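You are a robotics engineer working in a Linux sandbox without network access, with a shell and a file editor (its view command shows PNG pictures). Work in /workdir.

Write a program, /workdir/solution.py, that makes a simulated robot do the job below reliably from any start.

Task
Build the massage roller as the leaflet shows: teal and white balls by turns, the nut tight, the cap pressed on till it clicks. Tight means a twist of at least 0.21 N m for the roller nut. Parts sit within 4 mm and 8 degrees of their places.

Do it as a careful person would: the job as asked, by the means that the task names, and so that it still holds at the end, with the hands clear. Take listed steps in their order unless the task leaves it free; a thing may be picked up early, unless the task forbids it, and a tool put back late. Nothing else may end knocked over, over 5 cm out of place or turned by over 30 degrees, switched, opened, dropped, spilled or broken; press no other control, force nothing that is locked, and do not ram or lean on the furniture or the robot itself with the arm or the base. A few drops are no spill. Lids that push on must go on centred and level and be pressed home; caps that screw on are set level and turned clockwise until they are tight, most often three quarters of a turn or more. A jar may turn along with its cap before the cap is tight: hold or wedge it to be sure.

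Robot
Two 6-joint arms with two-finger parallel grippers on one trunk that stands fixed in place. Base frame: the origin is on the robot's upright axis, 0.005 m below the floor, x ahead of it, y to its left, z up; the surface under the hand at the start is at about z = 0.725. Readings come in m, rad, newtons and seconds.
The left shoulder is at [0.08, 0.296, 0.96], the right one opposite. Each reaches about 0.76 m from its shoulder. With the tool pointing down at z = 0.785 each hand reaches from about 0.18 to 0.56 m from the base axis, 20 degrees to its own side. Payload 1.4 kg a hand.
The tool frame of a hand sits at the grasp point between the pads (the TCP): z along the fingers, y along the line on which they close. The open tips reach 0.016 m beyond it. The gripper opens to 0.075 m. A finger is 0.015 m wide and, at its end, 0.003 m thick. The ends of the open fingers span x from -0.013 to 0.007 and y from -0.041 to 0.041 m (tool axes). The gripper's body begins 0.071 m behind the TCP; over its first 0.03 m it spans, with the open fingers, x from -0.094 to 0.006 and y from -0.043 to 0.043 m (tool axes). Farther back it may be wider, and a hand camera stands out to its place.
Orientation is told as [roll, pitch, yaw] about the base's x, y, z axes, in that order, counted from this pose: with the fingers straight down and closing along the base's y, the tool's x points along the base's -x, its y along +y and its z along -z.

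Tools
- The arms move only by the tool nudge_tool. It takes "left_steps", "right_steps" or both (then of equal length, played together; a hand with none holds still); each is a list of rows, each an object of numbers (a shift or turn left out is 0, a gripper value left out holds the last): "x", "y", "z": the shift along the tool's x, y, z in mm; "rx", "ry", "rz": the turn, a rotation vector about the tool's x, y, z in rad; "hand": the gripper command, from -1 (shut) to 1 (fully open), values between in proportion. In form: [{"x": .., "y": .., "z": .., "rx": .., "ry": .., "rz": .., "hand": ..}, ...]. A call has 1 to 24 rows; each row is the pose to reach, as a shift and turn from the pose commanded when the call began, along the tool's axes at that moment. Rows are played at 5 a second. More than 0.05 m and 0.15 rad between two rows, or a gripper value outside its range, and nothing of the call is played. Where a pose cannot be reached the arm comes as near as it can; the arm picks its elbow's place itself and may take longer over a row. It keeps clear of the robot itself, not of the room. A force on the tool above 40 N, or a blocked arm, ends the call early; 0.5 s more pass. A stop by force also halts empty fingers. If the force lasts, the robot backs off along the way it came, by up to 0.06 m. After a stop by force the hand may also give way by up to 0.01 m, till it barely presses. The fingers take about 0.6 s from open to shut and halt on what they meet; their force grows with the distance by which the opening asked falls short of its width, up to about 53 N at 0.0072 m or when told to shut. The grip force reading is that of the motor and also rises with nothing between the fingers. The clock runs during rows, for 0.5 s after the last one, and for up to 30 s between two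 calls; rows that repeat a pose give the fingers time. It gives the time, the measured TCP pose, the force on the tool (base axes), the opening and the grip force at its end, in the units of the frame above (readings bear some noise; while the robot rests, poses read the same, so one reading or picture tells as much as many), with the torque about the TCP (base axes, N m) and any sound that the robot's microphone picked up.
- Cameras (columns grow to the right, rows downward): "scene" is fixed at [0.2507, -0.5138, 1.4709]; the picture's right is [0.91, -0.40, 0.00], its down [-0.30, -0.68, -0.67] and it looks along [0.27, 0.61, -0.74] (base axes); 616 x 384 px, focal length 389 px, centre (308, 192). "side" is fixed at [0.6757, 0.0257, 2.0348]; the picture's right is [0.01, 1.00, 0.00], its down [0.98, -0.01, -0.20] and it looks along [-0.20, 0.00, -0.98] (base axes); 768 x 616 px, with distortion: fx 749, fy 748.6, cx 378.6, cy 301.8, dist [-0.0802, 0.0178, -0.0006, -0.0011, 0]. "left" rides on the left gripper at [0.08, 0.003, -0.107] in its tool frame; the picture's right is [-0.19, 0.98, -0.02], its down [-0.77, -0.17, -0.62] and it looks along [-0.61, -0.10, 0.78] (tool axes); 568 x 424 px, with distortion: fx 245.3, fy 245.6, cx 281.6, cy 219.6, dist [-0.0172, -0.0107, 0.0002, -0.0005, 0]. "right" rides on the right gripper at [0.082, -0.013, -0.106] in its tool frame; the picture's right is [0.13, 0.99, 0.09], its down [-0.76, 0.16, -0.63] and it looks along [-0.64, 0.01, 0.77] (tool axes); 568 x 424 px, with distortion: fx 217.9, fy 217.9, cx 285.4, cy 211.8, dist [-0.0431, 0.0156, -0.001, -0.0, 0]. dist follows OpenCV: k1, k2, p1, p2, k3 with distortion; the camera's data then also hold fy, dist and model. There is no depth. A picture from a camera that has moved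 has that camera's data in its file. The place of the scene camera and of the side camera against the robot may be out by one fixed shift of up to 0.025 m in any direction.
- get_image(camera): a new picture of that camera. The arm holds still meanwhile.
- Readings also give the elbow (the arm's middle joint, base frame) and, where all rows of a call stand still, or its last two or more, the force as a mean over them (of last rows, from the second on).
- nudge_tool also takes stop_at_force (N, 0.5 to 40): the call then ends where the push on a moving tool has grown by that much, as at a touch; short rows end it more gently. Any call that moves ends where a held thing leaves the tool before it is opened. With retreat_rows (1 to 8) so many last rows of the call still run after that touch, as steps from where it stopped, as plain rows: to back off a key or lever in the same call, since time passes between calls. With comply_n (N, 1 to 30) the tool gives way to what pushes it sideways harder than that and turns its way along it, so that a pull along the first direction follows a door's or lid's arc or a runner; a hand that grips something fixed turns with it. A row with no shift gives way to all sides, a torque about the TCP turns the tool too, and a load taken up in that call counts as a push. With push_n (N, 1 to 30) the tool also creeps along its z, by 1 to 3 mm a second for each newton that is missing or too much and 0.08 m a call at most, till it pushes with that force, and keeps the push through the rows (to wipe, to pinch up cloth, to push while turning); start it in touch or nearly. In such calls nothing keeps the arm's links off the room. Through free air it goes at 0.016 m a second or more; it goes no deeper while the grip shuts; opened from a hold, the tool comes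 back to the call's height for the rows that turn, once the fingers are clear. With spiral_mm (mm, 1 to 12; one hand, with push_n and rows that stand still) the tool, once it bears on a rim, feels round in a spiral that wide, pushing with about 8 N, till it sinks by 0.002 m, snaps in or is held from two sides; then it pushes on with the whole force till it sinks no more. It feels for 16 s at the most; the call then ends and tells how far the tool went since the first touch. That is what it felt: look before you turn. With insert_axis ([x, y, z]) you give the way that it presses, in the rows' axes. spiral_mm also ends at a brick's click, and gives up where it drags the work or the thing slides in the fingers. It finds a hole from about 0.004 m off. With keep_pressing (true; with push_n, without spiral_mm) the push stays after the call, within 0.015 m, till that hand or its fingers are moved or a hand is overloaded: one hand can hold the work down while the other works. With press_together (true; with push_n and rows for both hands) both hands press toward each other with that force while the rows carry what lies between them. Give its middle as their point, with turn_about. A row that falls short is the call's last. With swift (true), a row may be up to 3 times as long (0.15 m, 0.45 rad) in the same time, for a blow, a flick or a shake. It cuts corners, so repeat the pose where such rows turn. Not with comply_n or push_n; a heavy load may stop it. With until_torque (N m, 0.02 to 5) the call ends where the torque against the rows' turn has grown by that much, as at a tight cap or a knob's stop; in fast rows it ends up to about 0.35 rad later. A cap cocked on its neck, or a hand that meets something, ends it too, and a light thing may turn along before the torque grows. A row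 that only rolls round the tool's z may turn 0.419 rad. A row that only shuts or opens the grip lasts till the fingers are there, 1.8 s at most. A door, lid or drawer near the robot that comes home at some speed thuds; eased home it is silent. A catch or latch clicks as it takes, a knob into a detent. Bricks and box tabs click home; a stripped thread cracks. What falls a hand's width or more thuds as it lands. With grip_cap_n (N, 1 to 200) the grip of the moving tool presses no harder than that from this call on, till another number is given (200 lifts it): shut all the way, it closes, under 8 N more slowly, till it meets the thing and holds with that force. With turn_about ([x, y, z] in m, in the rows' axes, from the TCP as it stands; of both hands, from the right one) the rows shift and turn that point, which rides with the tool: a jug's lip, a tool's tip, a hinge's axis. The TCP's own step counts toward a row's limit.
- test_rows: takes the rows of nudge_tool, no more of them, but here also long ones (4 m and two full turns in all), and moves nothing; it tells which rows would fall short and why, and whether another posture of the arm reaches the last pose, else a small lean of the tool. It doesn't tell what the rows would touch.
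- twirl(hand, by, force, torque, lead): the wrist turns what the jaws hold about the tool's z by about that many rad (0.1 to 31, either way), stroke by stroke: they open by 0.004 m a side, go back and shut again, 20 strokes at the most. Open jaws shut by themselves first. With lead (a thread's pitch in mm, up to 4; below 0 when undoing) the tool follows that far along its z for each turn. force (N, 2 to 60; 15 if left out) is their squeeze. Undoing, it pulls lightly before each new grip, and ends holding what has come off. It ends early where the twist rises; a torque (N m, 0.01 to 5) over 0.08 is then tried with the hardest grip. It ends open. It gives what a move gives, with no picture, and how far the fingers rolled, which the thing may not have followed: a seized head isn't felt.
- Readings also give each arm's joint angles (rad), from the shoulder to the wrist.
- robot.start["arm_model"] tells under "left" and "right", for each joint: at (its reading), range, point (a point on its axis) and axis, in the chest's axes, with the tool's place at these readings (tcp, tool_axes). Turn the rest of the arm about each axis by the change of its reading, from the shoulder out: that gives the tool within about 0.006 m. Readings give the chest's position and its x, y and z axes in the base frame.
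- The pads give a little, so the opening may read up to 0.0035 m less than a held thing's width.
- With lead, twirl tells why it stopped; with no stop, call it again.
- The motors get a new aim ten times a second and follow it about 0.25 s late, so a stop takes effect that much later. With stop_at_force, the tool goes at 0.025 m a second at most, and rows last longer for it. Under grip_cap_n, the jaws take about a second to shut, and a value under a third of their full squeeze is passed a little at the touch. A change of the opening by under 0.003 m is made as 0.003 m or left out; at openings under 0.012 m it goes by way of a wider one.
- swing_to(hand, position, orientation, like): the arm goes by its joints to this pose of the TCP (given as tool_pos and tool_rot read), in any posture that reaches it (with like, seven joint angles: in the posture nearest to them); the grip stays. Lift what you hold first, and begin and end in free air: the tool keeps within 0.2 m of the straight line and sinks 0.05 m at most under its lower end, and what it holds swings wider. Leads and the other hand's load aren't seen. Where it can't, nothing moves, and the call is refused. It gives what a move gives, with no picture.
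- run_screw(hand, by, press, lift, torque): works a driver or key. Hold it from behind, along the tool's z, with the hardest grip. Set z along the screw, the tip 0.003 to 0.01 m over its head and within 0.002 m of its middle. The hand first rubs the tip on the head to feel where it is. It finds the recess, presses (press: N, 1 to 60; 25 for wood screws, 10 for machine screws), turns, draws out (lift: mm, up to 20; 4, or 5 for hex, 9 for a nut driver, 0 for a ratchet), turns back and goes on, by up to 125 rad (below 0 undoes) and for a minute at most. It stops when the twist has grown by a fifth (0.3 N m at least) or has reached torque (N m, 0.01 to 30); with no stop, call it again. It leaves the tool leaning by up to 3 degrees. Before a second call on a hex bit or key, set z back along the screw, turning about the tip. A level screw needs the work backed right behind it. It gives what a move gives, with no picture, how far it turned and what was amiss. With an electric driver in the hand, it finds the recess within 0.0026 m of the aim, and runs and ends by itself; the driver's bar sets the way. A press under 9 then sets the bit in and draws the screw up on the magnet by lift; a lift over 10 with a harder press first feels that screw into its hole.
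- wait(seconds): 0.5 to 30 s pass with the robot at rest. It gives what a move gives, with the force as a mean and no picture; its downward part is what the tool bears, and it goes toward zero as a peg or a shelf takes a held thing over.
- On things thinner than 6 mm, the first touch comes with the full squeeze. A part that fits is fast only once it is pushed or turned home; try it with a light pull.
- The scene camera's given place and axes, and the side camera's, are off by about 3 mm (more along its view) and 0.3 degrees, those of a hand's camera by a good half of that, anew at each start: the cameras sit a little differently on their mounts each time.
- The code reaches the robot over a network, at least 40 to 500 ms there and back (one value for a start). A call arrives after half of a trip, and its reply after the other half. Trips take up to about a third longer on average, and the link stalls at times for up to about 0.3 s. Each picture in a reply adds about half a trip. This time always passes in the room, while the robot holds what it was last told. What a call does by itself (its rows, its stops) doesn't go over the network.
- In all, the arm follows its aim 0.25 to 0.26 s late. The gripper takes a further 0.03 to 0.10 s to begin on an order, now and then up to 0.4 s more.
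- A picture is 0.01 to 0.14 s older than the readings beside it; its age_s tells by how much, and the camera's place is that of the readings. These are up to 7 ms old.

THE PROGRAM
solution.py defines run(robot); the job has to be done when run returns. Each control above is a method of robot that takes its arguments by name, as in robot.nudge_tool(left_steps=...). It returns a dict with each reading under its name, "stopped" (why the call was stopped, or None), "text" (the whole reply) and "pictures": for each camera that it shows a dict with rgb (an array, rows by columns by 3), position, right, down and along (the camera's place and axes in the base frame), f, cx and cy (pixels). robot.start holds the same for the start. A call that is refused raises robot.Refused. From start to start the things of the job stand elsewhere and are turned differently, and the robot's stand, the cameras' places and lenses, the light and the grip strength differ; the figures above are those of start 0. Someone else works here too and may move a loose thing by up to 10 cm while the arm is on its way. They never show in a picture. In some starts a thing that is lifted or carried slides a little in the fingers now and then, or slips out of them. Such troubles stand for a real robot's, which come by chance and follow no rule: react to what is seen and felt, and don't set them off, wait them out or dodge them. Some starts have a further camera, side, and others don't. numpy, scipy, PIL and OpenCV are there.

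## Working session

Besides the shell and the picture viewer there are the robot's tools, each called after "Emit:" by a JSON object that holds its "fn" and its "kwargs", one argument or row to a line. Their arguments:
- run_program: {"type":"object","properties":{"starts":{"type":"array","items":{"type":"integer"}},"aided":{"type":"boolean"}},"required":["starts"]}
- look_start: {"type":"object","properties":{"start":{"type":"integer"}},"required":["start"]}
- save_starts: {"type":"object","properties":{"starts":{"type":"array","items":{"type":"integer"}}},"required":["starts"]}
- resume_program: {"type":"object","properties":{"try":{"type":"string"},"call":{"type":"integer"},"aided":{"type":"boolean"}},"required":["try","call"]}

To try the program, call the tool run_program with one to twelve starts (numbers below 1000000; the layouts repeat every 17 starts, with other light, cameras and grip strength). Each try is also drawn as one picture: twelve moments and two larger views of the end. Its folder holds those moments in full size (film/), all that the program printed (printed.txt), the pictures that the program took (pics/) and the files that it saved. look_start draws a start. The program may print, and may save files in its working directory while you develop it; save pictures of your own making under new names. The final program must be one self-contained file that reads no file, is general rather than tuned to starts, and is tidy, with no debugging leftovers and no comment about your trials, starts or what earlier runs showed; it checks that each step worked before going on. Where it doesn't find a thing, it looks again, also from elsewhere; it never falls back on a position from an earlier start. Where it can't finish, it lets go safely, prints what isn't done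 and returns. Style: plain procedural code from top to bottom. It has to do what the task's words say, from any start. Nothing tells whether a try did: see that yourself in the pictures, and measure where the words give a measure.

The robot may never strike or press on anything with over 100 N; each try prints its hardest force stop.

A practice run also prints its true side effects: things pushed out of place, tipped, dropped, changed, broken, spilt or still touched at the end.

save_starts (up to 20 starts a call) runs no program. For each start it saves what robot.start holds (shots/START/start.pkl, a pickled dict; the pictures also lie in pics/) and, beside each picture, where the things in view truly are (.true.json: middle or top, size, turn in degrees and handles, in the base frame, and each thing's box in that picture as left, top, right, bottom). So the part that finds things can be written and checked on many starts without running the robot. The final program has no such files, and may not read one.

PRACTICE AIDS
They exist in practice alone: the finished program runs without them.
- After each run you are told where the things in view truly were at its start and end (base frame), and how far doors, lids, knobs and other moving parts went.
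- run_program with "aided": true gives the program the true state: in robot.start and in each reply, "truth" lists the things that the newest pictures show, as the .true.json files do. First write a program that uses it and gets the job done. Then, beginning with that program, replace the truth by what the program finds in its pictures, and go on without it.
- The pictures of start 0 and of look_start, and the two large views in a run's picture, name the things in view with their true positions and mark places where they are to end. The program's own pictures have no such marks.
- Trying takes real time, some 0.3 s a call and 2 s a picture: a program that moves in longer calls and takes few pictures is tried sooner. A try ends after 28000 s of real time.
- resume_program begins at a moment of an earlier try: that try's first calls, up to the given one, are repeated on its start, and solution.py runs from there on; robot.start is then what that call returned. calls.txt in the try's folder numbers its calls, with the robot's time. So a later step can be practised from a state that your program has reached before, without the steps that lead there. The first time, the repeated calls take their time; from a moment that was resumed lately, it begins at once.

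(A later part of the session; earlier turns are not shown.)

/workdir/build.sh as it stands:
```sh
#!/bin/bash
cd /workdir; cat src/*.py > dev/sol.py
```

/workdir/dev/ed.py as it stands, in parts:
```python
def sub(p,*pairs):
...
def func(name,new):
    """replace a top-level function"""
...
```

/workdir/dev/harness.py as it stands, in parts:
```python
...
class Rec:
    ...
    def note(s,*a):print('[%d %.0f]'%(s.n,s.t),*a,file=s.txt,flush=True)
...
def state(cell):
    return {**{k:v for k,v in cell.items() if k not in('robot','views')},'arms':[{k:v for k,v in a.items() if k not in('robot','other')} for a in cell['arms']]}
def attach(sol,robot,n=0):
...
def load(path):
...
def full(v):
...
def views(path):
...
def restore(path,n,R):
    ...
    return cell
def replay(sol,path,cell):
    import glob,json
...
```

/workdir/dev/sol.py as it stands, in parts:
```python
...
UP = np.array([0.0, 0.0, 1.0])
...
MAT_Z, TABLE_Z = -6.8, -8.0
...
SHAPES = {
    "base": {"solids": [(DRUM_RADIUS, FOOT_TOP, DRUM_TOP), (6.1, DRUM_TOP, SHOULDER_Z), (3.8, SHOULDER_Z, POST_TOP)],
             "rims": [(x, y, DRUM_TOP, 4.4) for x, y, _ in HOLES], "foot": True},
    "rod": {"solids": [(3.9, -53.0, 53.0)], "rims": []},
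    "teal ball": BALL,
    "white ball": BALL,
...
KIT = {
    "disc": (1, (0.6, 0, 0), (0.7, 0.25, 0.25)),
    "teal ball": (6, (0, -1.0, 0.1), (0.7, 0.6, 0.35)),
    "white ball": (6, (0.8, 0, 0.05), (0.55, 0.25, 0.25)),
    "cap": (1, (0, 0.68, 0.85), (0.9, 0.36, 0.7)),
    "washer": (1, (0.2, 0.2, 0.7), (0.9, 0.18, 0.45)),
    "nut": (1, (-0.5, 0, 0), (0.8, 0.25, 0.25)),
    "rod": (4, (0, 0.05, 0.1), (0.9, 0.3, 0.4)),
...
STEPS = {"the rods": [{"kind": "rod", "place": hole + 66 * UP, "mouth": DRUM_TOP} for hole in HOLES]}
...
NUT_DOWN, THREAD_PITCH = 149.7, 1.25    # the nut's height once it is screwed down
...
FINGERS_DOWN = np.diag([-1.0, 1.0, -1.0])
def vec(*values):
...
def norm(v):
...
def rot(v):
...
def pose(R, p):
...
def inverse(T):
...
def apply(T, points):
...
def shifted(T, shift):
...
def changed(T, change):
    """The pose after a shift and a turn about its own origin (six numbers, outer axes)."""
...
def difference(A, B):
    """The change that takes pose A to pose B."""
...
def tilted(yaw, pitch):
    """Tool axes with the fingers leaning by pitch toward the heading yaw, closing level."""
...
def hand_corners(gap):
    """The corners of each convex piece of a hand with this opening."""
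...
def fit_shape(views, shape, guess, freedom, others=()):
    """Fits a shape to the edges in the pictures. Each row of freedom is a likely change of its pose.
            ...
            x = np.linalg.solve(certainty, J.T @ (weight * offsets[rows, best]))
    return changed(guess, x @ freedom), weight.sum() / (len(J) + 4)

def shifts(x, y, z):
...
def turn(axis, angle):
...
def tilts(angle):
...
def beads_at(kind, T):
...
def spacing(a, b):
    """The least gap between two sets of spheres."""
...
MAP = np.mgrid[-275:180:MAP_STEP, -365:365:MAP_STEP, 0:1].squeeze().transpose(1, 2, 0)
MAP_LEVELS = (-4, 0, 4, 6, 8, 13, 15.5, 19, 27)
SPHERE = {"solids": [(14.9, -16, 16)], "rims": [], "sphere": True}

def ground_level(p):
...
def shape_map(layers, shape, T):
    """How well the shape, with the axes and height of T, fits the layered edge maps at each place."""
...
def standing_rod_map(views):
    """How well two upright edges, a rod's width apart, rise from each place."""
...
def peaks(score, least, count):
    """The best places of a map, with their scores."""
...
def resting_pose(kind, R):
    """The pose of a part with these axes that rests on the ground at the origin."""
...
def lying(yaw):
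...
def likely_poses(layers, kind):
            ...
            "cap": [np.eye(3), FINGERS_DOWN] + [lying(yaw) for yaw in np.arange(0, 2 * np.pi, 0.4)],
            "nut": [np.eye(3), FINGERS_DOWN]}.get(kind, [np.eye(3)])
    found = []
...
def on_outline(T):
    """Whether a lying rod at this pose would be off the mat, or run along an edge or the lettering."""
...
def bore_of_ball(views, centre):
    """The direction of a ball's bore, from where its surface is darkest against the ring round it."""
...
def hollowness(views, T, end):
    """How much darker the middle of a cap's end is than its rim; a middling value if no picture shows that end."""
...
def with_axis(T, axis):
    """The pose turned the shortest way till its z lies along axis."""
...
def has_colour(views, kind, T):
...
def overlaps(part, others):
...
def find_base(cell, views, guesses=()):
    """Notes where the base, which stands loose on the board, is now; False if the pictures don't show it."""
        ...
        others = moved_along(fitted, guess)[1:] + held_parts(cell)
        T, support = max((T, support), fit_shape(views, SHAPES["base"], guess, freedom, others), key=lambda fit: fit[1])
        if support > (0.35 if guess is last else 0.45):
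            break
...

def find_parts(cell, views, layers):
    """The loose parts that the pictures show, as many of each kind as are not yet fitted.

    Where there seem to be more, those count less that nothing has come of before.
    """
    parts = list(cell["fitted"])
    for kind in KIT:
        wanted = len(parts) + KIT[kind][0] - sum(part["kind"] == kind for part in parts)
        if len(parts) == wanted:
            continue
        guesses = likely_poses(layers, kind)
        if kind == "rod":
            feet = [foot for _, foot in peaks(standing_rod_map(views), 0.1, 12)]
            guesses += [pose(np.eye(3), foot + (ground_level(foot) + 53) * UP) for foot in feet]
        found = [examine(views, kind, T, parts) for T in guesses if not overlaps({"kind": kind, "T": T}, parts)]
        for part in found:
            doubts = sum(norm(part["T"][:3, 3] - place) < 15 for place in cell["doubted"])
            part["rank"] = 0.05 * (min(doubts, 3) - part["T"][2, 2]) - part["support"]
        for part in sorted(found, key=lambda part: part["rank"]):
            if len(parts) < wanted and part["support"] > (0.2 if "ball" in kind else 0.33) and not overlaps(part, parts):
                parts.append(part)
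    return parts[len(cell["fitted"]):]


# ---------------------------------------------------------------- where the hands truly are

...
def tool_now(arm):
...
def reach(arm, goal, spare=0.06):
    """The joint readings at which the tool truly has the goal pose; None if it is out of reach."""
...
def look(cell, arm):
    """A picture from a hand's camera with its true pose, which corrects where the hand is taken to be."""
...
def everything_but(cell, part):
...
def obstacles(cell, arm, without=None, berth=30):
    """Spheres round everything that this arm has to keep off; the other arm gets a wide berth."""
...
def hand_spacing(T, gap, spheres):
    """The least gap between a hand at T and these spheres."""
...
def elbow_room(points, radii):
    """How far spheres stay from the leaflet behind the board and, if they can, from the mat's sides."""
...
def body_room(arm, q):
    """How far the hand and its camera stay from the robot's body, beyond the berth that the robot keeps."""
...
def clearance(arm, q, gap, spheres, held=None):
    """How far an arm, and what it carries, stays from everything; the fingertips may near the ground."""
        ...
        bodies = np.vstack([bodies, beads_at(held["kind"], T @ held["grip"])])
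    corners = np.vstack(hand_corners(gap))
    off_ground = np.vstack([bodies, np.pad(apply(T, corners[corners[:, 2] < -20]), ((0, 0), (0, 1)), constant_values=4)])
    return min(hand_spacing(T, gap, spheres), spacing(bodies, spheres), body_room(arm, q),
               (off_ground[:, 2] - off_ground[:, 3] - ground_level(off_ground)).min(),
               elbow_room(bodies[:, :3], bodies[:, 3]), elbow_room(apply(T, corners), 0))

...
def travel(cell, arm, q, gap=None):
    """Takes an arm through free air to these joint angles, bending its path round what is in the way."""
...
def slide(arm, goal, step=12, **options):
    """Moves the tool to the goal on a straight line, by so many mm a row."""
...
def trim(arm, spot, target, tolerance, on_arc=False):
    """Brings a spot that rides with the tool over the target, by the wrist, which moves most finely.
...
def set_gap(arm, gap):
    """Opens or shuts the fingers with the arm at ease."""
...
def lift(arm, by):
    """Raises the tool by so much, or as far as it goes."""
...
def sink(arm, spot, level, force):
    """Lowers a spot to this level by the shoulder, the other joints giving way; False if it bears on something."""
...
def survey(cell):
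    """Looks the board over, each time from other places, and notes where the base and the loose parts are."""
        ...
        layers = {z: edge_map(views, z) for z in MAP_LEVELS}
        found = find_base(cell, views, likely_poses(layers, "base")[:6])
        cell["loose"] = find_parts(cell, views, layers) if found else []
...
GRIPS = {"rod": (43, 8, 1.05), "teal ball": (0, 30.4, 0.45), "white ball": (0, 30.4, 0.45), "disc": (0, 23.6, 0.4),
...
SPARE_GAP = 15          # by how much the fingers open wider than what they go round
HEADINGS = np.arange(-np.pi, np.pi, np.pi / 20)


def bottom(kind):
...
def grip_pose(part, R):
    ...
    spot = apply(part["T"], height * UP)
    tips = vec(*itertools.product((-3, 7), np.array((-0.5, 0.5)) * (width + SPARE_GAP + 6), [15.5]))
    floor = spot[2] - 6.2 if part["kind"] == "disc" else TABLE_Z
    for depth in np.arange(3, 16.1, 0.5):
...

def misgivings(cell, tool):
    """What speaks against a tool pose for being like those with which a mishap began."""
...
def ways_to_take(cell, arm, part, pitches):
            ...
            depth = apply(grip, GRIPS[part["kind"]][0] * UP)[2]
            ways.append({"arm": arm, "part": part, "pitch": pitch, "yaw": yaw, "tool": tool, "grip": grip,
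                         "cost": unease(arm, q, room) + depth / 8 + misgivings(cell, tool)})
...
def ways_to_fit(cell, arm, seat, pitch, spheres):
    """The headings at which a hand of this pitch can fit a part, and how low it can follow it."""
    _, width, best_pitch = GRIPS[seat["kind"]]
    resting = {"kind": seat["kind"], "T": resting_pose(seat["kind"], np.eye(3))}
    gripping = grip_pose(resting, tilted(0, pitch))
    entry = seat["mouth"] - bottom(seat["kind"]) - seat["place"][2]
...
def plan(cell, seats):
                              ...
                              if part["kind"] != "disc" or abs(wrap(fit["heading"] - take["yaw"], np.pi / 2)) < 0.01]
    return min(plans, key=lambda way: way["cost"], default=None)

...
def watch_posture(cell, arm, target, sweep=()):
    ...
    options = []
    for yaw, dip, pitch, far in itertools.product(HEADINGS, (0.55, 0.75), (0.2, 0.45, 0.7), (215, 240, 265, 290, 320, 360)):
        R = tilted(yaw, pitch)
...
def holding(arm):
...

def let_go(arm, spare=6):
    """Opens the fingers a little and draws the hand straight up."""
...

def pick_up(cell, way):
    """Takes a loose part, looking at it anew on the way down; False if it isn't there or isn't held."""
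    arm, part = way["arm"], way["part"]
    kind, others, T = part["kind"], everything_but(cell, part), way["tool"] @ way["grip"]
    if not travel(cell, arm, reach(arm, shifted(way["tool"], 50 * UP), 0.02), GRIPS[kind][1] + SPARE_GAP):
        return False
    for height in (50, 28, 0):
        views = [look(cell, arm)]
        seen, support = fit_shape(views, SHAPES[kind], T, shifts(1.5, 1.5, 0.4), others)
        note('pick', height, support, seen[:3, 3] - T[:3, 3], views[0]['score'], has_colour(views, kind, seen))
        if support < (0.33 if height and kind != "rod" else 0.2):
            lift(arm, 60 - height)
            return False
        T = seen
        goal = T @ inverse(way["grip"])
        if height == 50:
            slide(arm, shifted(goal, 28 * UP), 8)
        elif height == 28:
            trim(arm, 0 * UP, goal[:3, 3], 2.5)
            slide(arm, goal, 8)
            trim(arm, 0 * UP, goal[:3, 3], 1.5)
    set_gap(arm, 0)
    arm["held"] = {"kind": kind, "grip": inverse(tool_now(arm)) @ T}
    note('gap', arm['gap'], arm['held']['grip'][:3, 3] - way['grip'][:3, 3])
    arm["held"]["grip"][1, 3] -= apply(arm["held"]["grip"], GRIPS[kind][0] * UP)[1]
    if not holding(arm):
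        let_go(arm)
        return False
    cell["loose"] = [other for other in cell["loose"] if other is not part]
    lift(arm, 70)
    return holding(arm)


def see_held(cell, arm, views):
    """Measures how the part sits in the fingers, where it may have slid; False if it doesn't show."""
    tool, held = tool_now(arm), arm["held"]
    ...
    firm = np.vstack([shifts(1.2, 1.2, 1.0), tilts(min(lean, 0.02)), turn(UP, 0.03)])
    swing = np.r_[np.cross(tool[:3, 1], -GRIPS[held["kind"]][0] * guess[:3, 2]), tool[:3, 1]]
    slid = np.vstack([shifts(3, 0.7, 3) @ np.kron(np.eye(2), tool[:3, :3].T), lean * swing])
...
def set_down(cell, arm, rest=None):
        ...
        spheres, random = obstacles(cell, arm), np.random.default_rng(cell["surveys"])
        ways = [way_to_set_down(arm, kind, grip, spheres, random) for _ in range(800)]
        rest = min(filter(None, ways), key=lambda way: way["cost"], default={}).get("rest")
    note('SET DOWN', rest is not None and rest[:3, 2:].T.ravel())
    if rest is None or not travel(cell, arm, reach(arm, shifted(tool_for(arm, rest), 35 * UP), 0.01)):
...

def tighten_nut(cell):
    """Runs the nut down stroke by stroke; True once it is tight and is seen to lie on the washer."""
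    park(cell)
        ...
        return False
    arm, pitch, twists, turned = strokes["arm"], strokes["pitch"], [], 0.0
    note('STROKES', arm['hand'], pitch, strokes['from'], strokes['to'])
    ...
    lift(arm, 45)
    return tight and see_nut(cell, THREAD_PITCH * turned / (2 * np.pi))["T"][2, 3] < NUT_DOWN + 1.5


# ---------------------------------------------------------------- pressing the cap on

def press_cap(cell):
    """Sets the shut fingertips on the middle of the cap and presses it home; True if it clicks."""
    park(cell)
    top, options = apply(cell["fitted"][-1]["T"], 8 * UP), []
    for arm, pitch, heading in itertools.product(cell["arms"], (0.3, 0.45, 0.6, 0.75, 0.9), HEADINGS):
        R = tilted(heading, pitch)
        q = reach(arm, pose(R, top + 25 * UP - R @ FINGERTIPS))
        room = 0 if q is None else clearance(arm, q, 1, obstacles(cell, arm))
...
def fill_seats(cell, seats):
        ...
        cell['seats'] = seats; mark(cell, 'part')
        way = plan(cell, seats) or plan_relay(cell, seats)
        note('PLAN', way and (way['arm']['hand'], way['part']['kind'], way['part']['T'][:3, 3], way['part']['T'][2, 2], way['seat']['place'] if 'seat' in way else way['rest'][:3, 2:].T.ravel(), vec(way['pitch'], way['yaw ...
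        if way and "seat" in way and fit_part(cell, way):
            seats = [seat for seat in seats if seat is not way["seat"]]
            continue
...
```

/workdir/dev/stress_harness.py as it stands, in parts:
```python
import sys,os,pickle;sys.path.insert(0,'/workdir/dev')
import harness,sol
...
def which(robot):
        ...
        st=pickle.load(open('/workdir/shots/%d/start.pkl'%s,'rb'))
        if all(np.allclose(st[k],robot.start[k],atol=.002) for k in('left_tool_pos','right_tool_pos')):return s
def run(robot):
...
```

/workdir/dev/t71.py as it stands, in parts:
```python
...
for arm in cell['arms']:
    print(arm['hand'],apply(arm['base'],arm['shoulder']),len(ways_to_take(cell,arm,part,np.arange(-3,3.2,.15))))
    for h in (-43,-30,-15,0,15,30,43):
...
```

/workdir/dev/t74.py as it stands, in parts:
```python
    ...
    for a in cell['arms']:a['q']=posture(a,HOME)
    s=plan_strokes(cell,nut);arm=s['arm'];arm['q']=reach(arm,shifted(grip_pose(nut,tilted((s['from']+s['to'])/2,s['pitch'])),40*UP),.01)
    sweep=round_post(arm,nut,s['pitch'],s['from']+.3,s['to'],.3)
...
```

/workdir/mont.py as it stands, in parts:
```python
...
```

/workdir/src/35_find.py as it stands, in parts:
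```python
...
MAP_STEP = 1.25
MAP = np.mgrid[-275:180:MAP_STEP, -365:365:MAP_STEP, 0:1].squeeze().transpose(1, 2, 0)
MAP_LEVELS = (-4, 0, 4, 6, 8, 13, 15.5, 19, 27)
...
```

```bash
cd /workdir && cp -r src old/src_028 && cat dev/ed.py && cat > /tmp/e1.py <<'E'
import sys;sys.path.insert(0,'dev')
from ed import *
sub('33',("weight.sum() / (len(J) + 4)",'weight.sum() / max(len(J) + 4, 90 * shape.get("foot", 0))'))
sub('35',('''            "nut": [np.eye(3), FINGERS_DOWN]}.get(kind, [np.eye(3)])''','''            "nut": [np.eye(3), FINGERS_DOWN] + [lying(yaw) for yaw in np.arange(0, 2 * np.pi, 0.3)],
            "washer": [np.eye(3)] + [lying(yaw) for yaw in np.arange(0, np.pi, 0.3)]}.get(kind, [np.eye(3)])'''),
('''        T, support = max((T, support), fit_shape(views, SHAPES["base"], guess, freedom, others), key=lambda fit: fit[1])
''','''        fit = fit_shape(views, SHAPES["base"], guess, freedom, others)
        if fit[1] > support + 0.05:
            T, support = fit
'''))
sub('65',("(215, 240, 265, 290, 320, 360)","DISTANCES"),
("HEADINGS = np.arange(-np.pi, np.pi, np.pi / 20)\n","HEADINGS = np.arange(-np.pi, np.pi, np.pi / 20)\nDISTANCES = (215, 240, 265, 290, 320, 360, 400, 440)    # from which the other hand may watch\n"),
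("np.array((-0.5, 0.5)) * (width + SPARE_GAP + 6), [15.5]))","np.outer((-0.5, 0.5), (width, width + SPARE_GAP + 6)).ravel(), [15.5]))"),
('"disc" else TABLE_Z','"disc" else MAT_Z + 0.5'))
sub('70',('''def tighten_nut(cell):
    """Runs the nut down stroke by stroke; True once it is tight and is seen to lie on the washer."""''','''def run_nut_down(cell, twists):
    """Turns the nut stroke by stroke; True once it is tight and is seen to lie on the washer."""'''),
('arm, pitch, twists, turned = strokes["arm"], strokes["pitch"], [], 0.0','arm, pitch, turned = strokes["arm"], strokes["pitch"], 0.0'),
('''["T"][2, 3] < NUT_DOWN + 1.5
''','''["T"][2, 3] < NUT_DOWN + 1.5


def tighten_nut(cell):
    twists = []
    for _ in range(4):
        if run_nut_down(cell, twists):
            return True
        note('MISHAP NOT DOWN')
        survey(cell)
    return False
'''))
E
python /tmp/e1.py && ./build.sh && python dev/t74.py 028_start100 028_start103 025_start15; cat dev/t68.py
```

```text
def sub(p,*pairs):
    import glob
    p=glob.glob('/workdir/src/%s*'%p)[0] if p[0].isdigit() else p
    s=open(p).read()
    for a,b in pairs:
        assert s.count(a)==1,(s.count(a),a)
        s=s.replace(a,b)
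    open(p,'w').write(s)
def func(name,new):
    """replace a top-level function"""
    import glob,re
    for p in glob.glob('/workdir/src/*.py'):
        s=open(p).read();m=re.search(r'^def %s\(.*?\n(?=\n\n\S|\Z)'%name,s,re.S|re.M)
        if m:open(p,'w').write(s[:m.start()]+new.strip('\n')+'\n'+s[m.end():] if new.strip() else s[:m.start()-2]+s[m.end():]);return
    raise KeyError(name)
runs/028_start100 right 0.9 1.73 -0.63 [-480. -313.  215.] True [ 0.3  -0.25  1.68  1.08  1.27 -0.37] [array([-130.,  -29.,  162.]), array([-335., -462.,  310.])]
runs/028_start103 left 0.9 0.63 -1.73 [-451.  280.  226.] True [ 0.36 -0.26  1.69  1.08  1.32 -0.3 ] [array([-131.,  -29.,  163.]), array([-253., -446.,  304.])]
runs/025_start15 left 0.45 0.16 -1.41 [-433.  300.  239.] True [ 0.43 -0.13  1.7   0.85  1.29 -0.3 ] [array([-142.,  -19.,  157.]), array([-330., -464.,  306.])]
from viz import *
import harness as H,sol,time,glob
sol.note=lambda *a:None
for a in sys.argv[1:]:
    r,*ns=a.split(':');p='runs/'+r;V=H.views(p)
    for n in map(int,ns or [[n for t,n,x in H.load(p) if t=='state'][0]]):
        cell=H.restore(p,n,None);vs=[H.full(v) for v in V if n-30<v['n']<=n]
        layers={z: edge_map(vs, z) for z in MAP_LEVELS};parts=[q for q in cell['fitted']+cell['loose'] if q['kind']!='rod' or any(q is f for f in cell['fitted'])]
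        out=[]
        for G,m in(([pose(np.eye(3), q + (ground_level(q) + 53) * UP) for _, q in peaks(standing_rod_map(vs), 0.1, 12)],6),(likely_poses(layers,'rod'),2)):
            F=[examine(vs,'rod',T,parts) for T in G if not overlaps({'kind':'rod','T':T},parts)];K=[]
            for f in F:f['r']=ridge(nearest_views(vs,f['T'][:3,3],8),f['T']) if m==2 and f['support']>.33 else 0
            for f in sorted(F,key=lambda f:-f['support']-f['r']):
                if len(K)<m and f['support']>.3 and not overlaps(f,K):K.append(f)
            out+=[np.array([f['support'] for f in K])] if m==6 else ['%s %.2f r%.2f'%(f['T'][:3,3].round(),f['support'],f['r']) for f in K]
        print(r,n,*out,flush=True)
```

```bash
cd /workdir && sed -i 's/MAP = np.mgrid\[-275:180:/MAP = np.mgrid[-275:215:/' src/35_find.py && ./build.sh && cat > dev/t76.py <<'E'
from viz import *
import harness as H,sol,time,glob
sol.note=lambda *a:None
p='runs/'+sys.argv[1];V=H.views(p);P=vec(*eval(sys.argv[2]))
for n in map(int,sys.argv[3:]):
    cell=H.restore(p,n,None);vs=[H.full(v) for v in V if n-27<v['n']<=n]
    layers={z: edge_map(vs, z) for z in MAP_LEVELS};parts=[q for q in cell['fitted']+cell['loose'] if q['kind']!='rod' or any(q is f for f in cell['fitted'])]
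    G=likely_poses(layers,'rod');print(n,len(vs),len(G),end=': ')
    for k,T in enumerate(G):
        w=nearest_views(vs,T[:3,3],8)
        if norm(T[:2,3]-P)<12:
            f=examine(vs,'rod',T,parts)
            print('\n   ',k,T[:3,3].round(),tint(w,T,'rod'),'%.2f r%.2f'%(f['support'],ridge(w,f['T'])),f['T'][:3,3].round(),f['T'][:3,2],end='')
    print(flush=True)
E
python dev/t76.py 028_start110 118,102 223 279 308 337 366 & python dev/t76.py 028_start109 178,62 223 250 279 > /tmp/o2; wait; cat /tmp/o2
```

```text
223 12 60: 
    15 [120. 104.   4.] [ 0.43 -0.01  0.01] 0.00 r0.19 [118. 102.   4.] [-0.79  0.62  0.  ]
    19 [120. 104.   4.] [ 0.41 -0.01  0.  ] 0.68 r0.24 [118. 102.   4.] [-0.78  0.62  0.  ]
    30 [120. 104.   4.] [ 0.41 -0.    0.01] 0.00 r0.19 [118. 102.   4.] [-0.79  0.62  0.  ]
279 12 60: 
    10 [119. 104.   4.] [ 0.38 -0.01  0.  ] 0.00 r0.19 [118. 101.   4.] [-0.79  0.62  0.  ]
    15 [120. 102.   4.] [ 0.37 -0.01  0.01] 0.00 r0.16 [118. 102.   4.] [-0.79  0.62  0.  ]
    27 [120. 104.   4.] [ 0.38 -0.    0.01] 0.00 r0.16 [118. 102.   4.] [-0.79  0.62  0.  ]
308 12 60: 
    21 [120. 104.   4.] [ 0.35 -0.    0.02] 0.00 r0.09 [118. 102.   4.] [-0.79  0.62  0.  ]
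    32 [119. 104.   4.] [ 0.31 -0.    0.02] 0.00 r0.09 [118. 102.   4.] [-0.78  0.62  0.  ]
    35 [120. 104.   4.] [0.33 0.   0.03] 0.00 r0.09 [118. 102.   4.] [-0.79  0.62  0.  ]
337 12 60: 
    22 [120. 102.   4.] [ 0.33 -0.    0.01] 0.00 r0.11 [118. 102.   4.] [-0.79  0.62  0.  ]
    35 [120. 102.   4.] [ 0.32 -0.01  0.01] 0.00 r0.11 [118. 102.   4.] [-0.79  0.62  0.  ]
    46 [120. 102.   4.] [0.29 0.   0.02] 0.00 r0.11 [118. 102.   4.] [-0.79  0.62  0.  ]
366 12 60: 
    18 [120. 104.   4.] [ 0.49 -0.02  0.  ] 0.00 r0.18 [118. 102.   4.] [-0.79  0.62  0.  ]
    25 [119. 104.   4.] [ 0.41 -0.02  0.  ] 0.00 r0.19 [118. 102.   4.] [-0.79  0.62  0.  ]
    45 [120. 104.   4.] [ 0.42 -0.01  0.02] 0.00 r0.17 [118. 102.   4.] [-0.79  0.62  0.  ]
223 12 60: 
250 12 60: 
279 12 60: 
```

```bash
cd /workdir && cat > /tmp/e2.py <<'E'
import sys;sys.path.insert(0,'dev')
from ed import *
func('lying','''
def leaning(yaw, lean):
    return rot(yaw * UP) @ rot(vec(0, lean, 0))
''')
func('likely_poses','''
def likely_poses(layers, kind, lean=0.0):
    """Poses at which parts of this kind may rest with their axes leaning by so much."""
    span, step = {"base": (np.pi / 2, 0.04), "disc": (np.pi / 2, 0.1), "rod": (2 * np.pi, 0.055)}.get(
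        kind, (2 * np.pi, 0.3 if 0 < lean < np.pi else 2 * np.pi))
    found = []
    for yaw, level in itertools.product(np.arange(0, span, step), (0.0, TABLE_Z)):
        T = shifted(resting_pose(kind, leaning(yaw, lean)), level * UP)
        score = shape_map(layers, SHAPES[kind], T) * (ground_level(MAP) == level)
        found += [(fit, shifted(T, p)) for fit, p in peaks(score, 0.1, 30)]
    poses = []
    for _, T in sorted(found, key=lambda f: -f[0]):
        if len(poses) < 60 and sum(norm(T[:3, 3] - other[:3, 3]) < 20 for other in poses) < min(span / step, 3):
            poses.append(T)
    return poses


def guesses_at(cell, views, layers, kind, lean):
    """Poses worth examining. A fallen rod shows best among the edges that the first survey didn't have."""
    if kind != "rod":
        return likely_poses(layers, kind, lean)
    if lean:
        return likely_poses({z: layers[z] - 0.7 * cell["first layers"][z] for z in layers}, kind, lean)
    return [pose(np.eye(3), foot + (ground_level(foot) + 53) * UP) for _, foot in peaks(standing_rod_map(views), 0.1, 12)]
''')
func('examine','''
def examine(cell, views, kind, guess, others):
    """The loose part of this kind near the guess, with how well the pictures bear it out."""
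    views, shape = nearest_views(views, guess[:3, 3], 8), SHAPES[kind]
    if not views or not has_colour(views, kind, guess):
        return {"kind": kind, "T": guess, "support": 0.0}
    if "ball" in kind:
        guess = fit_shape(views, SPHERE, guess, shifts(2, 2, 1), others)[0]
        bore = bore_of_ball(views, guess[:3, 3])
        guess = with_axis(guess, UP if bore[2] > np.cos(0.25) else bore)
    twist = turn(UP, 0.04 if guess[2, 2] > 0.99 else 2 / np.max(shape["solids"]))
    T, support = fit_shape(views, shape, guess, np.vstack([shifts(1.5, 1.5, 0.5), twist]), others)
    if "ball" not in kind and support > 0.15:
        tipped, freedom = T, np.vstack([shifts(1.5, 1.5, 1.5), twist, tilts(2.5 / np.max(shape["solids"]))])
        for _ in range(2):
            tipped, better = fit_shape(views, shape, tipped, freedom, others)
        if better > support + 0.08:
            T, support = tipped, better - 0.08
    if kind == "cap" and hollowness(views, T, 1) > hollowness(views, T, -1):
        support = 0.0
    if kind == "rod" and guess[2, 2] < 0.99:    # its shaded flanks hardly show against the board
        at_first = fit_shape(nearest_views(cell["first views"], T[:3, 3], 8), shape, T, shifts(0.5, 0.5, 0.5), others)[1]
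        real = support > 1.8 * at_first > 0 or ridge(views, T) > 0.22 and not on_outline(T)
        support = (support + 0.1) * real
    return {"kind": kind, "T": T, "support": support}
''')
func('find_parts','''
def find_parts(cell, views, layers):
    """The loose parts that the pictures show, as many of each kind as are not yet fitted.

    While one is missing or doubtful, less likely ways of resting are tried. Where there seem to be
    too many, those count less that nothing has come of before.
    """
    parts = list(cell["fitted"])
    for kind in KIT:
        wanted, found, chosen = KIT[kind][0] - sum(part["kind"] == kind for part in parts), [], []
        for lean in LEANS.get(kind, [0]):
            if sum(part["rank"] > 0.57 for part in chosen) == wanted:
                break
            found += [examine(cell, views, kind, T, parts) for T in guesses_at(cell, views, layers, kind, lean)
                      if not overlaps({"kind": kind, "T": T}, parts)]
            for part in found:
                doubts = sum(norm(part["T"][:3, 3] - place) < 15 for place in cell["doubted"])
                part["rank"] = part["support"] + 0.05 * (part["T"][2, 2] - min(doubts, 3))
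            chosen = []
            for part in sorted(found, key=lambda part: -part["rank"]):
                if len(chosen) < wanted and part["support"] > (0.2 if "ball" in kind else 0.33) and not overlaps(part, parts + chosen):
                    chosen.append(part)
        parts += chosen
    return parts[len(cell["fitted"]):]
''')
sub('35',('SPHERE = {','''# How far from upright a part may come to rest, the likeliest first; a fallen rod may lean on something.
LEANS = {"rod": (0, *np.pi / 2 - vec(0, 0.1, 0.2, 0.3, 0.42, 0.55)), "cap": (0, np.pi / 2, np.pi),
         "nut": (0, np.pi, np.pi / 2, 0.83), "washer": (0, np.pi / 2, 0.35)}
SPHERE = {'''))
sub('60',('''        found = find_base(cell''','''        cell.setdefault("first views", views)
        cell.setdefault("first layers", layers)
        found = find_base(cell'''))
sub('dev/harness.py',("not in('robot','views')","not in('robot','views','first views','first layers')"),
("def replay(","""def first(sol,path,cell):
    n=[n for t,n,x in load(path) if t=='state'][0];V=[v for v in views(path) if v['n']<=n]
    k=min(i for i,v in enumerate(V) if v['camera']=='scene' or i==len(V)-1)
    cell['first views']=vs=[full(v) for v in V[max(k-12,2):k+1]];cell['first layers']={z:sol.edge_map(vs,z) for z in sol.MAP_LEVELS}
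def replay("""))
E
python /tmp/e2.py && ./build.sh && cat > dev/t76.py <<'E'
from viz import *
import harness as H,sol,time,glob
sol.note=lambda *a:None
p='runs/'+sys.argv[1];V=H.views(p);kind=sys.argv[2];F={};H.first(sol,p,F)
for n in map(int,sys.argv[3:]):
    cell=H.restore(p,n,None)|F;cell['doubted']=[];vs=[H.full(v) for v in V if n-29<v['n']<=n];t=time.time()
    layers={z: edge_map(vs, z) for z in MAP_LEVELS}
    print(p,n,len(vs),[(q['T'][:3,3].round(),q['T'][:3,2],round(q['support'],2)) for q in find_parts(cell,vs,layers) if q['kind']==kind],'%.0f s'%(time.time()-t),flush=True)
E
(python dev/t76.py 028_start110 rod 154 279 308; python dev/t76.py 028_start103 washer 714 748 782) & (python dev/t76.py 028_start109 rod 158 223; python dev/t76.py 028_start102 nut 1151 1187 1221) > /tmp/o2; wait; cat /tmp/o2
```

```text
runs/028_start110 154 13 [(array([119., 101.,   4.]), array([-0.79,  0.61,  0.  ]), np.float64(0.69)), (array([ 89., 157.,  53.]), array([0., 0., 1.]), np.float64(0.62))] 36 s
runs/028_start110 279 13 [(array([118., 101.,   4.]), array([ 0.79, -0.62,  0.  ]), np.float64(0.71))] 34 s
runs/028_start110 308 13 [(array([118., 102.,   4.]), array([-0.79,  0.62,  0.  ]), np.float64(0.68))] 36 s
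runs/028_start103 714 12 [(array([-150.,   36.,   10.]), array([0.2 , 0.98, 0.  ]), np.float64(0.69))] 6 s
runs/028_start103 748 13 [(array([-150.,   36.,   10.]), array([-0.22, -0.97,  0.  ]), np.float64(0.69))] 6 s
runs/028_start103 782 12 [(array([-150.,   36.,   11.]), array([0.22, 0.98, 0.  ]), np.float64(0.69))] 6 s
runs/028_start109 158 12 [(array([108., 119.,  54.]), array([0., 0., 1.]), np.float64(0.62)), (array([169.,  73.,   3.]), array([-0.79, -0.61,  0.1 ]), np.float64(0.61))] 65 s
runs/028_start109 223 13 [(array([169.,  73.,   3.]), array([-0.78, -0.61,  0.1 ]), np.float64(0.61))] 65 s
runs/028_start102 1151 13 [(array([  10., -152.,   14.]), array([-0.91, -0.41,  0.  ]), np.float64(0.68))] 9 s
runs/028_start102 1187 13 [(array([  11., -152.,   12.]), array([0., 0., 1.]), np.float64(0.42))] 11 s
runs/028_start102 1221 13 [(array([  10., -152.,   14.]), array([-0.91, -0.41,  0.  ]), np.float64(0.67))] 9 s
```

```bash
cd /workdir && cat > /tmp/e3.py <<'E'
import sys;sys.path.insert(0,'dev')
from ed import *
sub('35',('part["rank"] > 0.57 for','part["rank"] > (0.5 if kind == "rod" else 0.7) for'))
sub('00',('"nut": (1, (-0.5, 0, 0), (0.8, 0.25, 0.25))','"nut": (1, (-0.75, 0, 0), (1.05, 0.25, 0.25))'))
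func('grip_pose','''
def grip_pose(part, R, height=0):
    """The tool pose with axes R that has this spot of the part's axis as deep in the fingers as the ground allows."""
    width, spot = GRIPS[part["kind"]][1], apply(part["T"], height * UP)
    tips = vec(*itertools.product((-3, 7), np.outer((-0.5, 0.5), (width, width + SPARE_GAP + 6)).ravel(), [15.5]))
    floor = spot[2] - 6.2 if part["kind"] == "disc" else TABLE_Z if part["kind"] == "rod" else MAT_Z + 0.5
    for depth in np.arange(3, 17.1, 0.5):
        T = pose(R, spot - R @ (depth / 4 - 1.5, 0, depth))
        ends = apply(T, tips)
        if (ends[:, 2] > np.maximum(ground_level(ends), floor) + (16 - depth) / 4).all():
            return T
    return None


def holds_on(part, anywhere):
    """Where the fingers may close on a part: its pose, the spot along its axis and how far it swings as they do.

    A fallen rod may be met askew, as it then swings into line by itself.
    """
    kind, axis, place = part["kind"], part["T"][:3, 2], part["T"][:3, 3]
    if kind == "disc" or axis[2] > 0.95:
        return [(part["T"], GRIPS[kind][0], 0)]
    ends = [axis, -axis] if kind not in ("nut", "cap") and axis[2] < 0.7 else [axis]
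    poses = [pose(leaning(np.arctan2(y, x), np.arccos(np.clip(z, -1, 1))), place) for x, y, z in ends]
    if kind != "rod":
        return [(T, 0, 0) for T in poses]
    return itertools.product(poses, (GRIPS[kind][0], 28, 10)[:3 if anywhere else 1], np.linspace(-0.9, 0.9, 9))
''')
func('ways_to_take','''
def ways_to_take(cell, arm, part, pitches, anywhere=False):
    """The ways in which a hand can take a loose part, by its pitch against the part's axis."""
    kind, spheres, width = part["kind"], obstacles(cell, arm, part), GRIPS[part["kind"]][1]
    fallen = kind == "rod" and part["T"][2, 2] < 0.7
    ways = []
    for (T, height, swing), pitch, yaw in itertools.product(holds_on(part, anywhere), pitches, (0, np.pi) if fallen else HEADINGS):
        axes, spot = rot(swing * UP) @ T[:3, :3], apply(T, height * UP)
        R, swung = axes @ tilted(yaw, pitch), pose(axes, spot - height * axes[:, 2])
        if R[2, 2] > -0.15 or reach(arm, pose(R, spot - 10 * R[:, 2]), 0) is None:
            continue
        tool = grip_pose(dict(part, T=T), R, height)
        q = None if tool is None else reach(arm, tool, 0.025 if fallen else 0.06)
        if q is None or reach(arm, shifted(tool, 50 * UP), 0.025 if fallen else 0.06) is None:
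            continue
        gap = width + SPARE_GAP + 35 * swing ** 2
        room = min(clearance(arm, q, gap, spheres), *[hand_spacing(tool, less, spheres) + 2 for less in (width, 0.6 * gap)])
        if room > 0.5:
            sweep = np.vstack([beads_at(kind, changed(T, share * difference(T, swung))) for share in (0.3, 0.65, 1)])
            cost = unease(arm, q, room) + (spot - tool[:3, 3]) @ R[:, 2] / 8 + misgivings(cell, tool)
            ways.append({"arm": arm, "part": dict(part), "pitch": pitch, "yaw": yaw, "tool": tool, "gap": gap, "T": T,
                         "grip": inverse(tool) @ swung, 'swing': swing, 'height': height,
                         "cost": cost + abs(swing) * (8 if spacing(sweep, spheres) > 0 else 50)})
            ways[-1]["part"] = part
    return ways
'''.replace('dict(part), "pitch"','part, "pitch"').replace('            ways[-1]["part"] = part\n',''))
sub('47',("elbow_room(apply(T, corners), 0))","elbow_room(apply(T, corners), 0))"),
('''    corners = np.vstack(hand_corners(gap))
    off_ground = np.vstack([bodies, np.pad(apply(T, corners[corners[:, 2] < -20]), ((0, 0), (0, 1)), constant_values=4)])
    return min(hand_spacing(T, gap, spheres), spacing(bodies, spheres), body_room(arm, q),
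               (off_ground[:, 2] - off_ground[:, 3] - ground_level(off_ground)).min(),
               elbow_room(bodies[:, :3], bodies[:, 3]), elbow_room(apply(T, corners), 0))''',
'''    corners = np.vstack(hand_corners(gap))
    bulk = np.vstack([bodies, np.pad(apply(T, corners[corners[:, 2] < -20]), ((0, 0), (0, 1)), constant_values=4)])
    return min(hand_spacing(T, gap, spheres), spacing(bodies, spheres), body_room(arm, q),
               (bulk[:, 2] - bulk[:, 3] - ground_level(bulk)).min(), elbow_room(bulk[:, :3], bulk[:, 3]))'''))
E
python /tmp/e3.py && ./build.sh && cat > dev/t77.py <<'E'
from t61 import *
# coverage of fallen rods
for r in sys.argv[2:]:
    L=H.load('runs/'+r);S=[n for t,n,x in L if t=='state'];rng=np.random.default_rng(1);res=[];bad=[];t0=time.time()
    for k in range(int(sys.argv[1])):
        cell=H.restore('runs/'+r,S[k%3],None);cell['failed']=[]
        rods=[p for p in cell['loose'] if p['kind']=='rod'];rod=rods[rng.integers(len(rods))]
        cell['loose']=[p for p in cell['loose'] if p['kind']!='rod']
        while 1:
            a=rng.uniform(0,6.28);R=leaning(a+rng.normal(0,.3),np.pi/2);p=rod['T'][:3,3]*(1,1,0)+rot(a*UP)@(rng.normal(55,12),rng.normal(0,15),0)
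            part={'kind':'rod','T':shifted(resting_pose('rod',R),p+ground_level(p)*UP)}
            if p[0]>145:
                d=R[:,2]*-np.sign(R[0,2])
                if (p+50*d)[0]<145:part['T']=shifted(resting_pose('rod',leaning(np.arctan2(d[1],d[0]),np.pi/2-8/(53+(p[0]-145)/-d[0]))),p-8*UP)
            if p[0]<185 and spacing(beads_at('rod',part['T']),obstacles(cell,cell['arms'][0]))>0:break
        cell['loose'].append(part)
        W=[w for arm in cell['arms'] for w in ways_to_take(cell,arm,part,np.arange(-3,3.2,.15),True)]
        good=[w for w in W if w['cost']<20]
        res.append([any(f(w) for w in X) for X in(W,good) for f in(lambda w:abs(w['swing'])<.01 and w['height']>40,lambda w:abs(w['swing'])<.01,lambda w:abs(w['swing'])<.5,lambda w:w['height']>40,lambda w:1)])
        if not W:bad.append((*p[:2].round().astype(int).tolist(),int(np.degrees(np.arctan(R[1,2]/R[0,2])))))
    print(r,np.mean(res,0),bad,'%.0f s'%(time.time()-t0),flush=True)
E
python dev/t77.py 24 028_start110 028_start100 028_start22 & python dev/t77.py 24 028_start109 025_start7 023_start4 > /tmp/o2; wait; cat /tmp/o2
```

```text
028_start110 [0.5  0.5  0.67 0.75 0.79 0.5  0.5  0.67 0.71 0.75] [(75, 211, -60), (142, 120, -52), (160, 78, -2), (84, 206, 87), (146, 144, -17)] 25 s
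028_start100 [0.88 1.   1.   0.96 1.   0.88 1.   1.   0.92 1.  ] [] 49 s
028_start22 [0.62 0.96 1.   0.96 1.   0.62 0.96 1.   0.79 1.  ] [] 41 s
028_start109 [0.71 0.83 1.   0.96 1.   0.71 0.83 0.96 0.92 1.  ] [] 34 s
025_start7 [0.67 0.83 1.   0.96 1.   0.67 0.83 1.   0.96 1.  ] [] 37 s
023_start4 [0.5  0.5  0.71 0.75 0.83 0.5  0.5  0.67 0.71 0.75] [(108, 142, -64), (118, 148, -73), (93, 145, 86), (141, 182, 28)] 27 s
```

```bash
cd /workdir && cat > /tmp/e4.py <<'E'
import sys;sys.path.insert(0,'dev')
from ed import *
sub('65',('''    _, width, best_pitch = GRIPS[seat["kind"]]''','''    height, width, best_pitch = GRIPS[seat["kind"]]'''),
("grip_pose(resting, tilted(0, pitch))","grip_pose(resting, tilted(0, pitch), height)"))
func('pick_up','''
def pick_up(cell, way):
    """Takes a loose part, looking at it anew on the way down; False if it isn't there or isn't held."""
    arm, part, T = way["arm"], way["part"], way["T"]
    kind, others = part["kind"], everything_but(cell, part)
    if not travel(cell, arm, reach(arm, shifted(way["tool"], 50 * UP), 0.02), way["gap"]):
        return False
    for height in (50, 28, 0):
        views = [look(cell, arm)]
        seen, support = fit_shape(views, SHAPES[kind], T, shifts(1.5, 1.5, 0.4), others)
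        note('pick', height, support, seen[:3, 3] - T[:3, 3], views[0]['score'], has_colour(views, kind, seen))
        if support < (0.33 if height and kind != "rod" else 0.2):
            lift(arm, 60 - height)
            return False
        T = seen
        goal = T @ inverse(way["T"]) @ way["tool"]
        if height == 50:
            slide(arm, shifted(goal, 28 * UP), 8)
        elif height == 28:
            trim(arm, 0 * UP, goal[:3, 3], 2.5)
            slide(arm, goal, 8)
            trim(arm, 0 * UP, goal[:3, 3], 1.5)
    if kind == "rod" and T[2, 2] < 0.7:     # it is so thin that the fingertips have to be right down
        sink(arm, 0 * UP, goal[2, 3] - 0.5, 1)
    set_gap(arm, 0)
    arm["held"] = {"kind": kind, "grip": inverse(tool_now(arm)) @ goal @ way["grip"]}
    note('gap', arm['gap'], arm['held']['grip'][:3, 3] - way['grip'][:3, 3])
    arm["held"]["grip"][1, 3] -= apply(arm["held"]["grip"], pinched_at(way["grip"]) * UP)[1]
    if not holding(arm):
        let_go(arm)
        return False
    cell["loose"] = [other for other in cell["loose"] if other is not part]
    lift(arm, 70)
    return holding(arm)
''')
sub('70',('def let_go(','''def pinched_at(grip):
    """Where along its axis a part lies between the fingertips."""
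    return apply(inverse(grip), 8 * UP)[2]


def let_go('''),
('-GRIPS[held["kind"]][0] * guess[:3, 2]','-pinched_at(held["grip"]) * guess[:3, 2]'),
('''        way = plan(cell, seats) or plan_relay(cell, seats)
''','''        way = plan(cell, seats)
        if way is None or way["cost"] > 30:
            way = cheapest([way, plan_relay(cell, seats)])
'''),
("way.get('drop', 0), way['cost'])))","way.get('drop', 0), way['cost'], way['swing'], way['height'])))"),
('''        ways = [way_to_set_down(arm, kind, grip, spheres, random) for _ in range(800)]
        rest = min(filter(None, ways), key=lambda way: way["cost"], default={}).get("rest")
''','''        rest = (cheapest(way_to_set_down(arm, kind, grip, spheres, random) for _ in range(800)) or {}).get("rest")
'''))
s=open('src/65_plan.py').read()
s=s.replace('min(plans, key=lambda way: way["cost"], default=None)','cheapest(plans)').replace('def misgivings(','''def cheapest(ways):
    return min(filter(None, ways), key=lambda way: way["cost"], default=None)


def misgivings(''')
open('src/65_plan.py','w').write(s)
E
python /tmp/e4.py && ./build.sh && grep -n "lying(\|grip_pose(" src/*.py | cut -c1-150; cat > solution.py <<'E'
import sys,os,pickle;sys.path.insert(0,'/workdir/dev')
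import harness,sol
from sol import *
def run(robot):
    R=harness.attach(sol,robot);real=sol.enter;done=set();rng=np.random.default_rng(int(abs(robot.start['left_tool_pos'][0])*1e4))
    for k in list(sol.STEPS)[1:]:del sol.STEPS[k]
    def enter(cell,way):
        arm=way['arm'];k=len(cell['fitted'])
        if k in done or k==1:return real(cell,way)
        done.add(k);sol.note('STRESS');a=rng.uniform(0,6.3)
        slide(arm,changed(tool_now(arm),vec(0,0,-25,.07*np.cos(a),.07*np.sin(a),0)))
        set_gap(arm,arm['gap']+8);arm['held']=None;lift(arm,30);return False
    sol.enter=enter
    sol.run(R)
E
cp solution.py dev/stress_rods.py
```

```text
src/65_plan.py:17:def grip_pose(part, R, height=0):
src/65_plan.py:71:        tool = grip_pose(dict(part, T=T), R, height)
src/65_plan.py:90:    gripping = grip_pose(resting, tilted(0, pitch), height)
src/65_plan.py:171:            tool = grip_pose(nut, tilted(heading, pitch))
src/70_skills.py:247:    path = [reach(arm, grip_pose(nut, tilted(heading, pitch)), 0.01) for heading in headings]
src/70_skills.py:299:    if not travel(cell, arm, reach(arm, shifted(grip_pose(nut, middle), 40 * UP), 0.01), GRIPS["nut"][1] + SPARE_GAP):
src/70_skills.py:304:    slide(arm, grip_pose(nut, middle), 8)
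src/70_skills.py:313:        trim(arm, 0 * UP, grip_pose(nut, tool_now(arm)[:3, :3])[:3, 3], 1.2)
```

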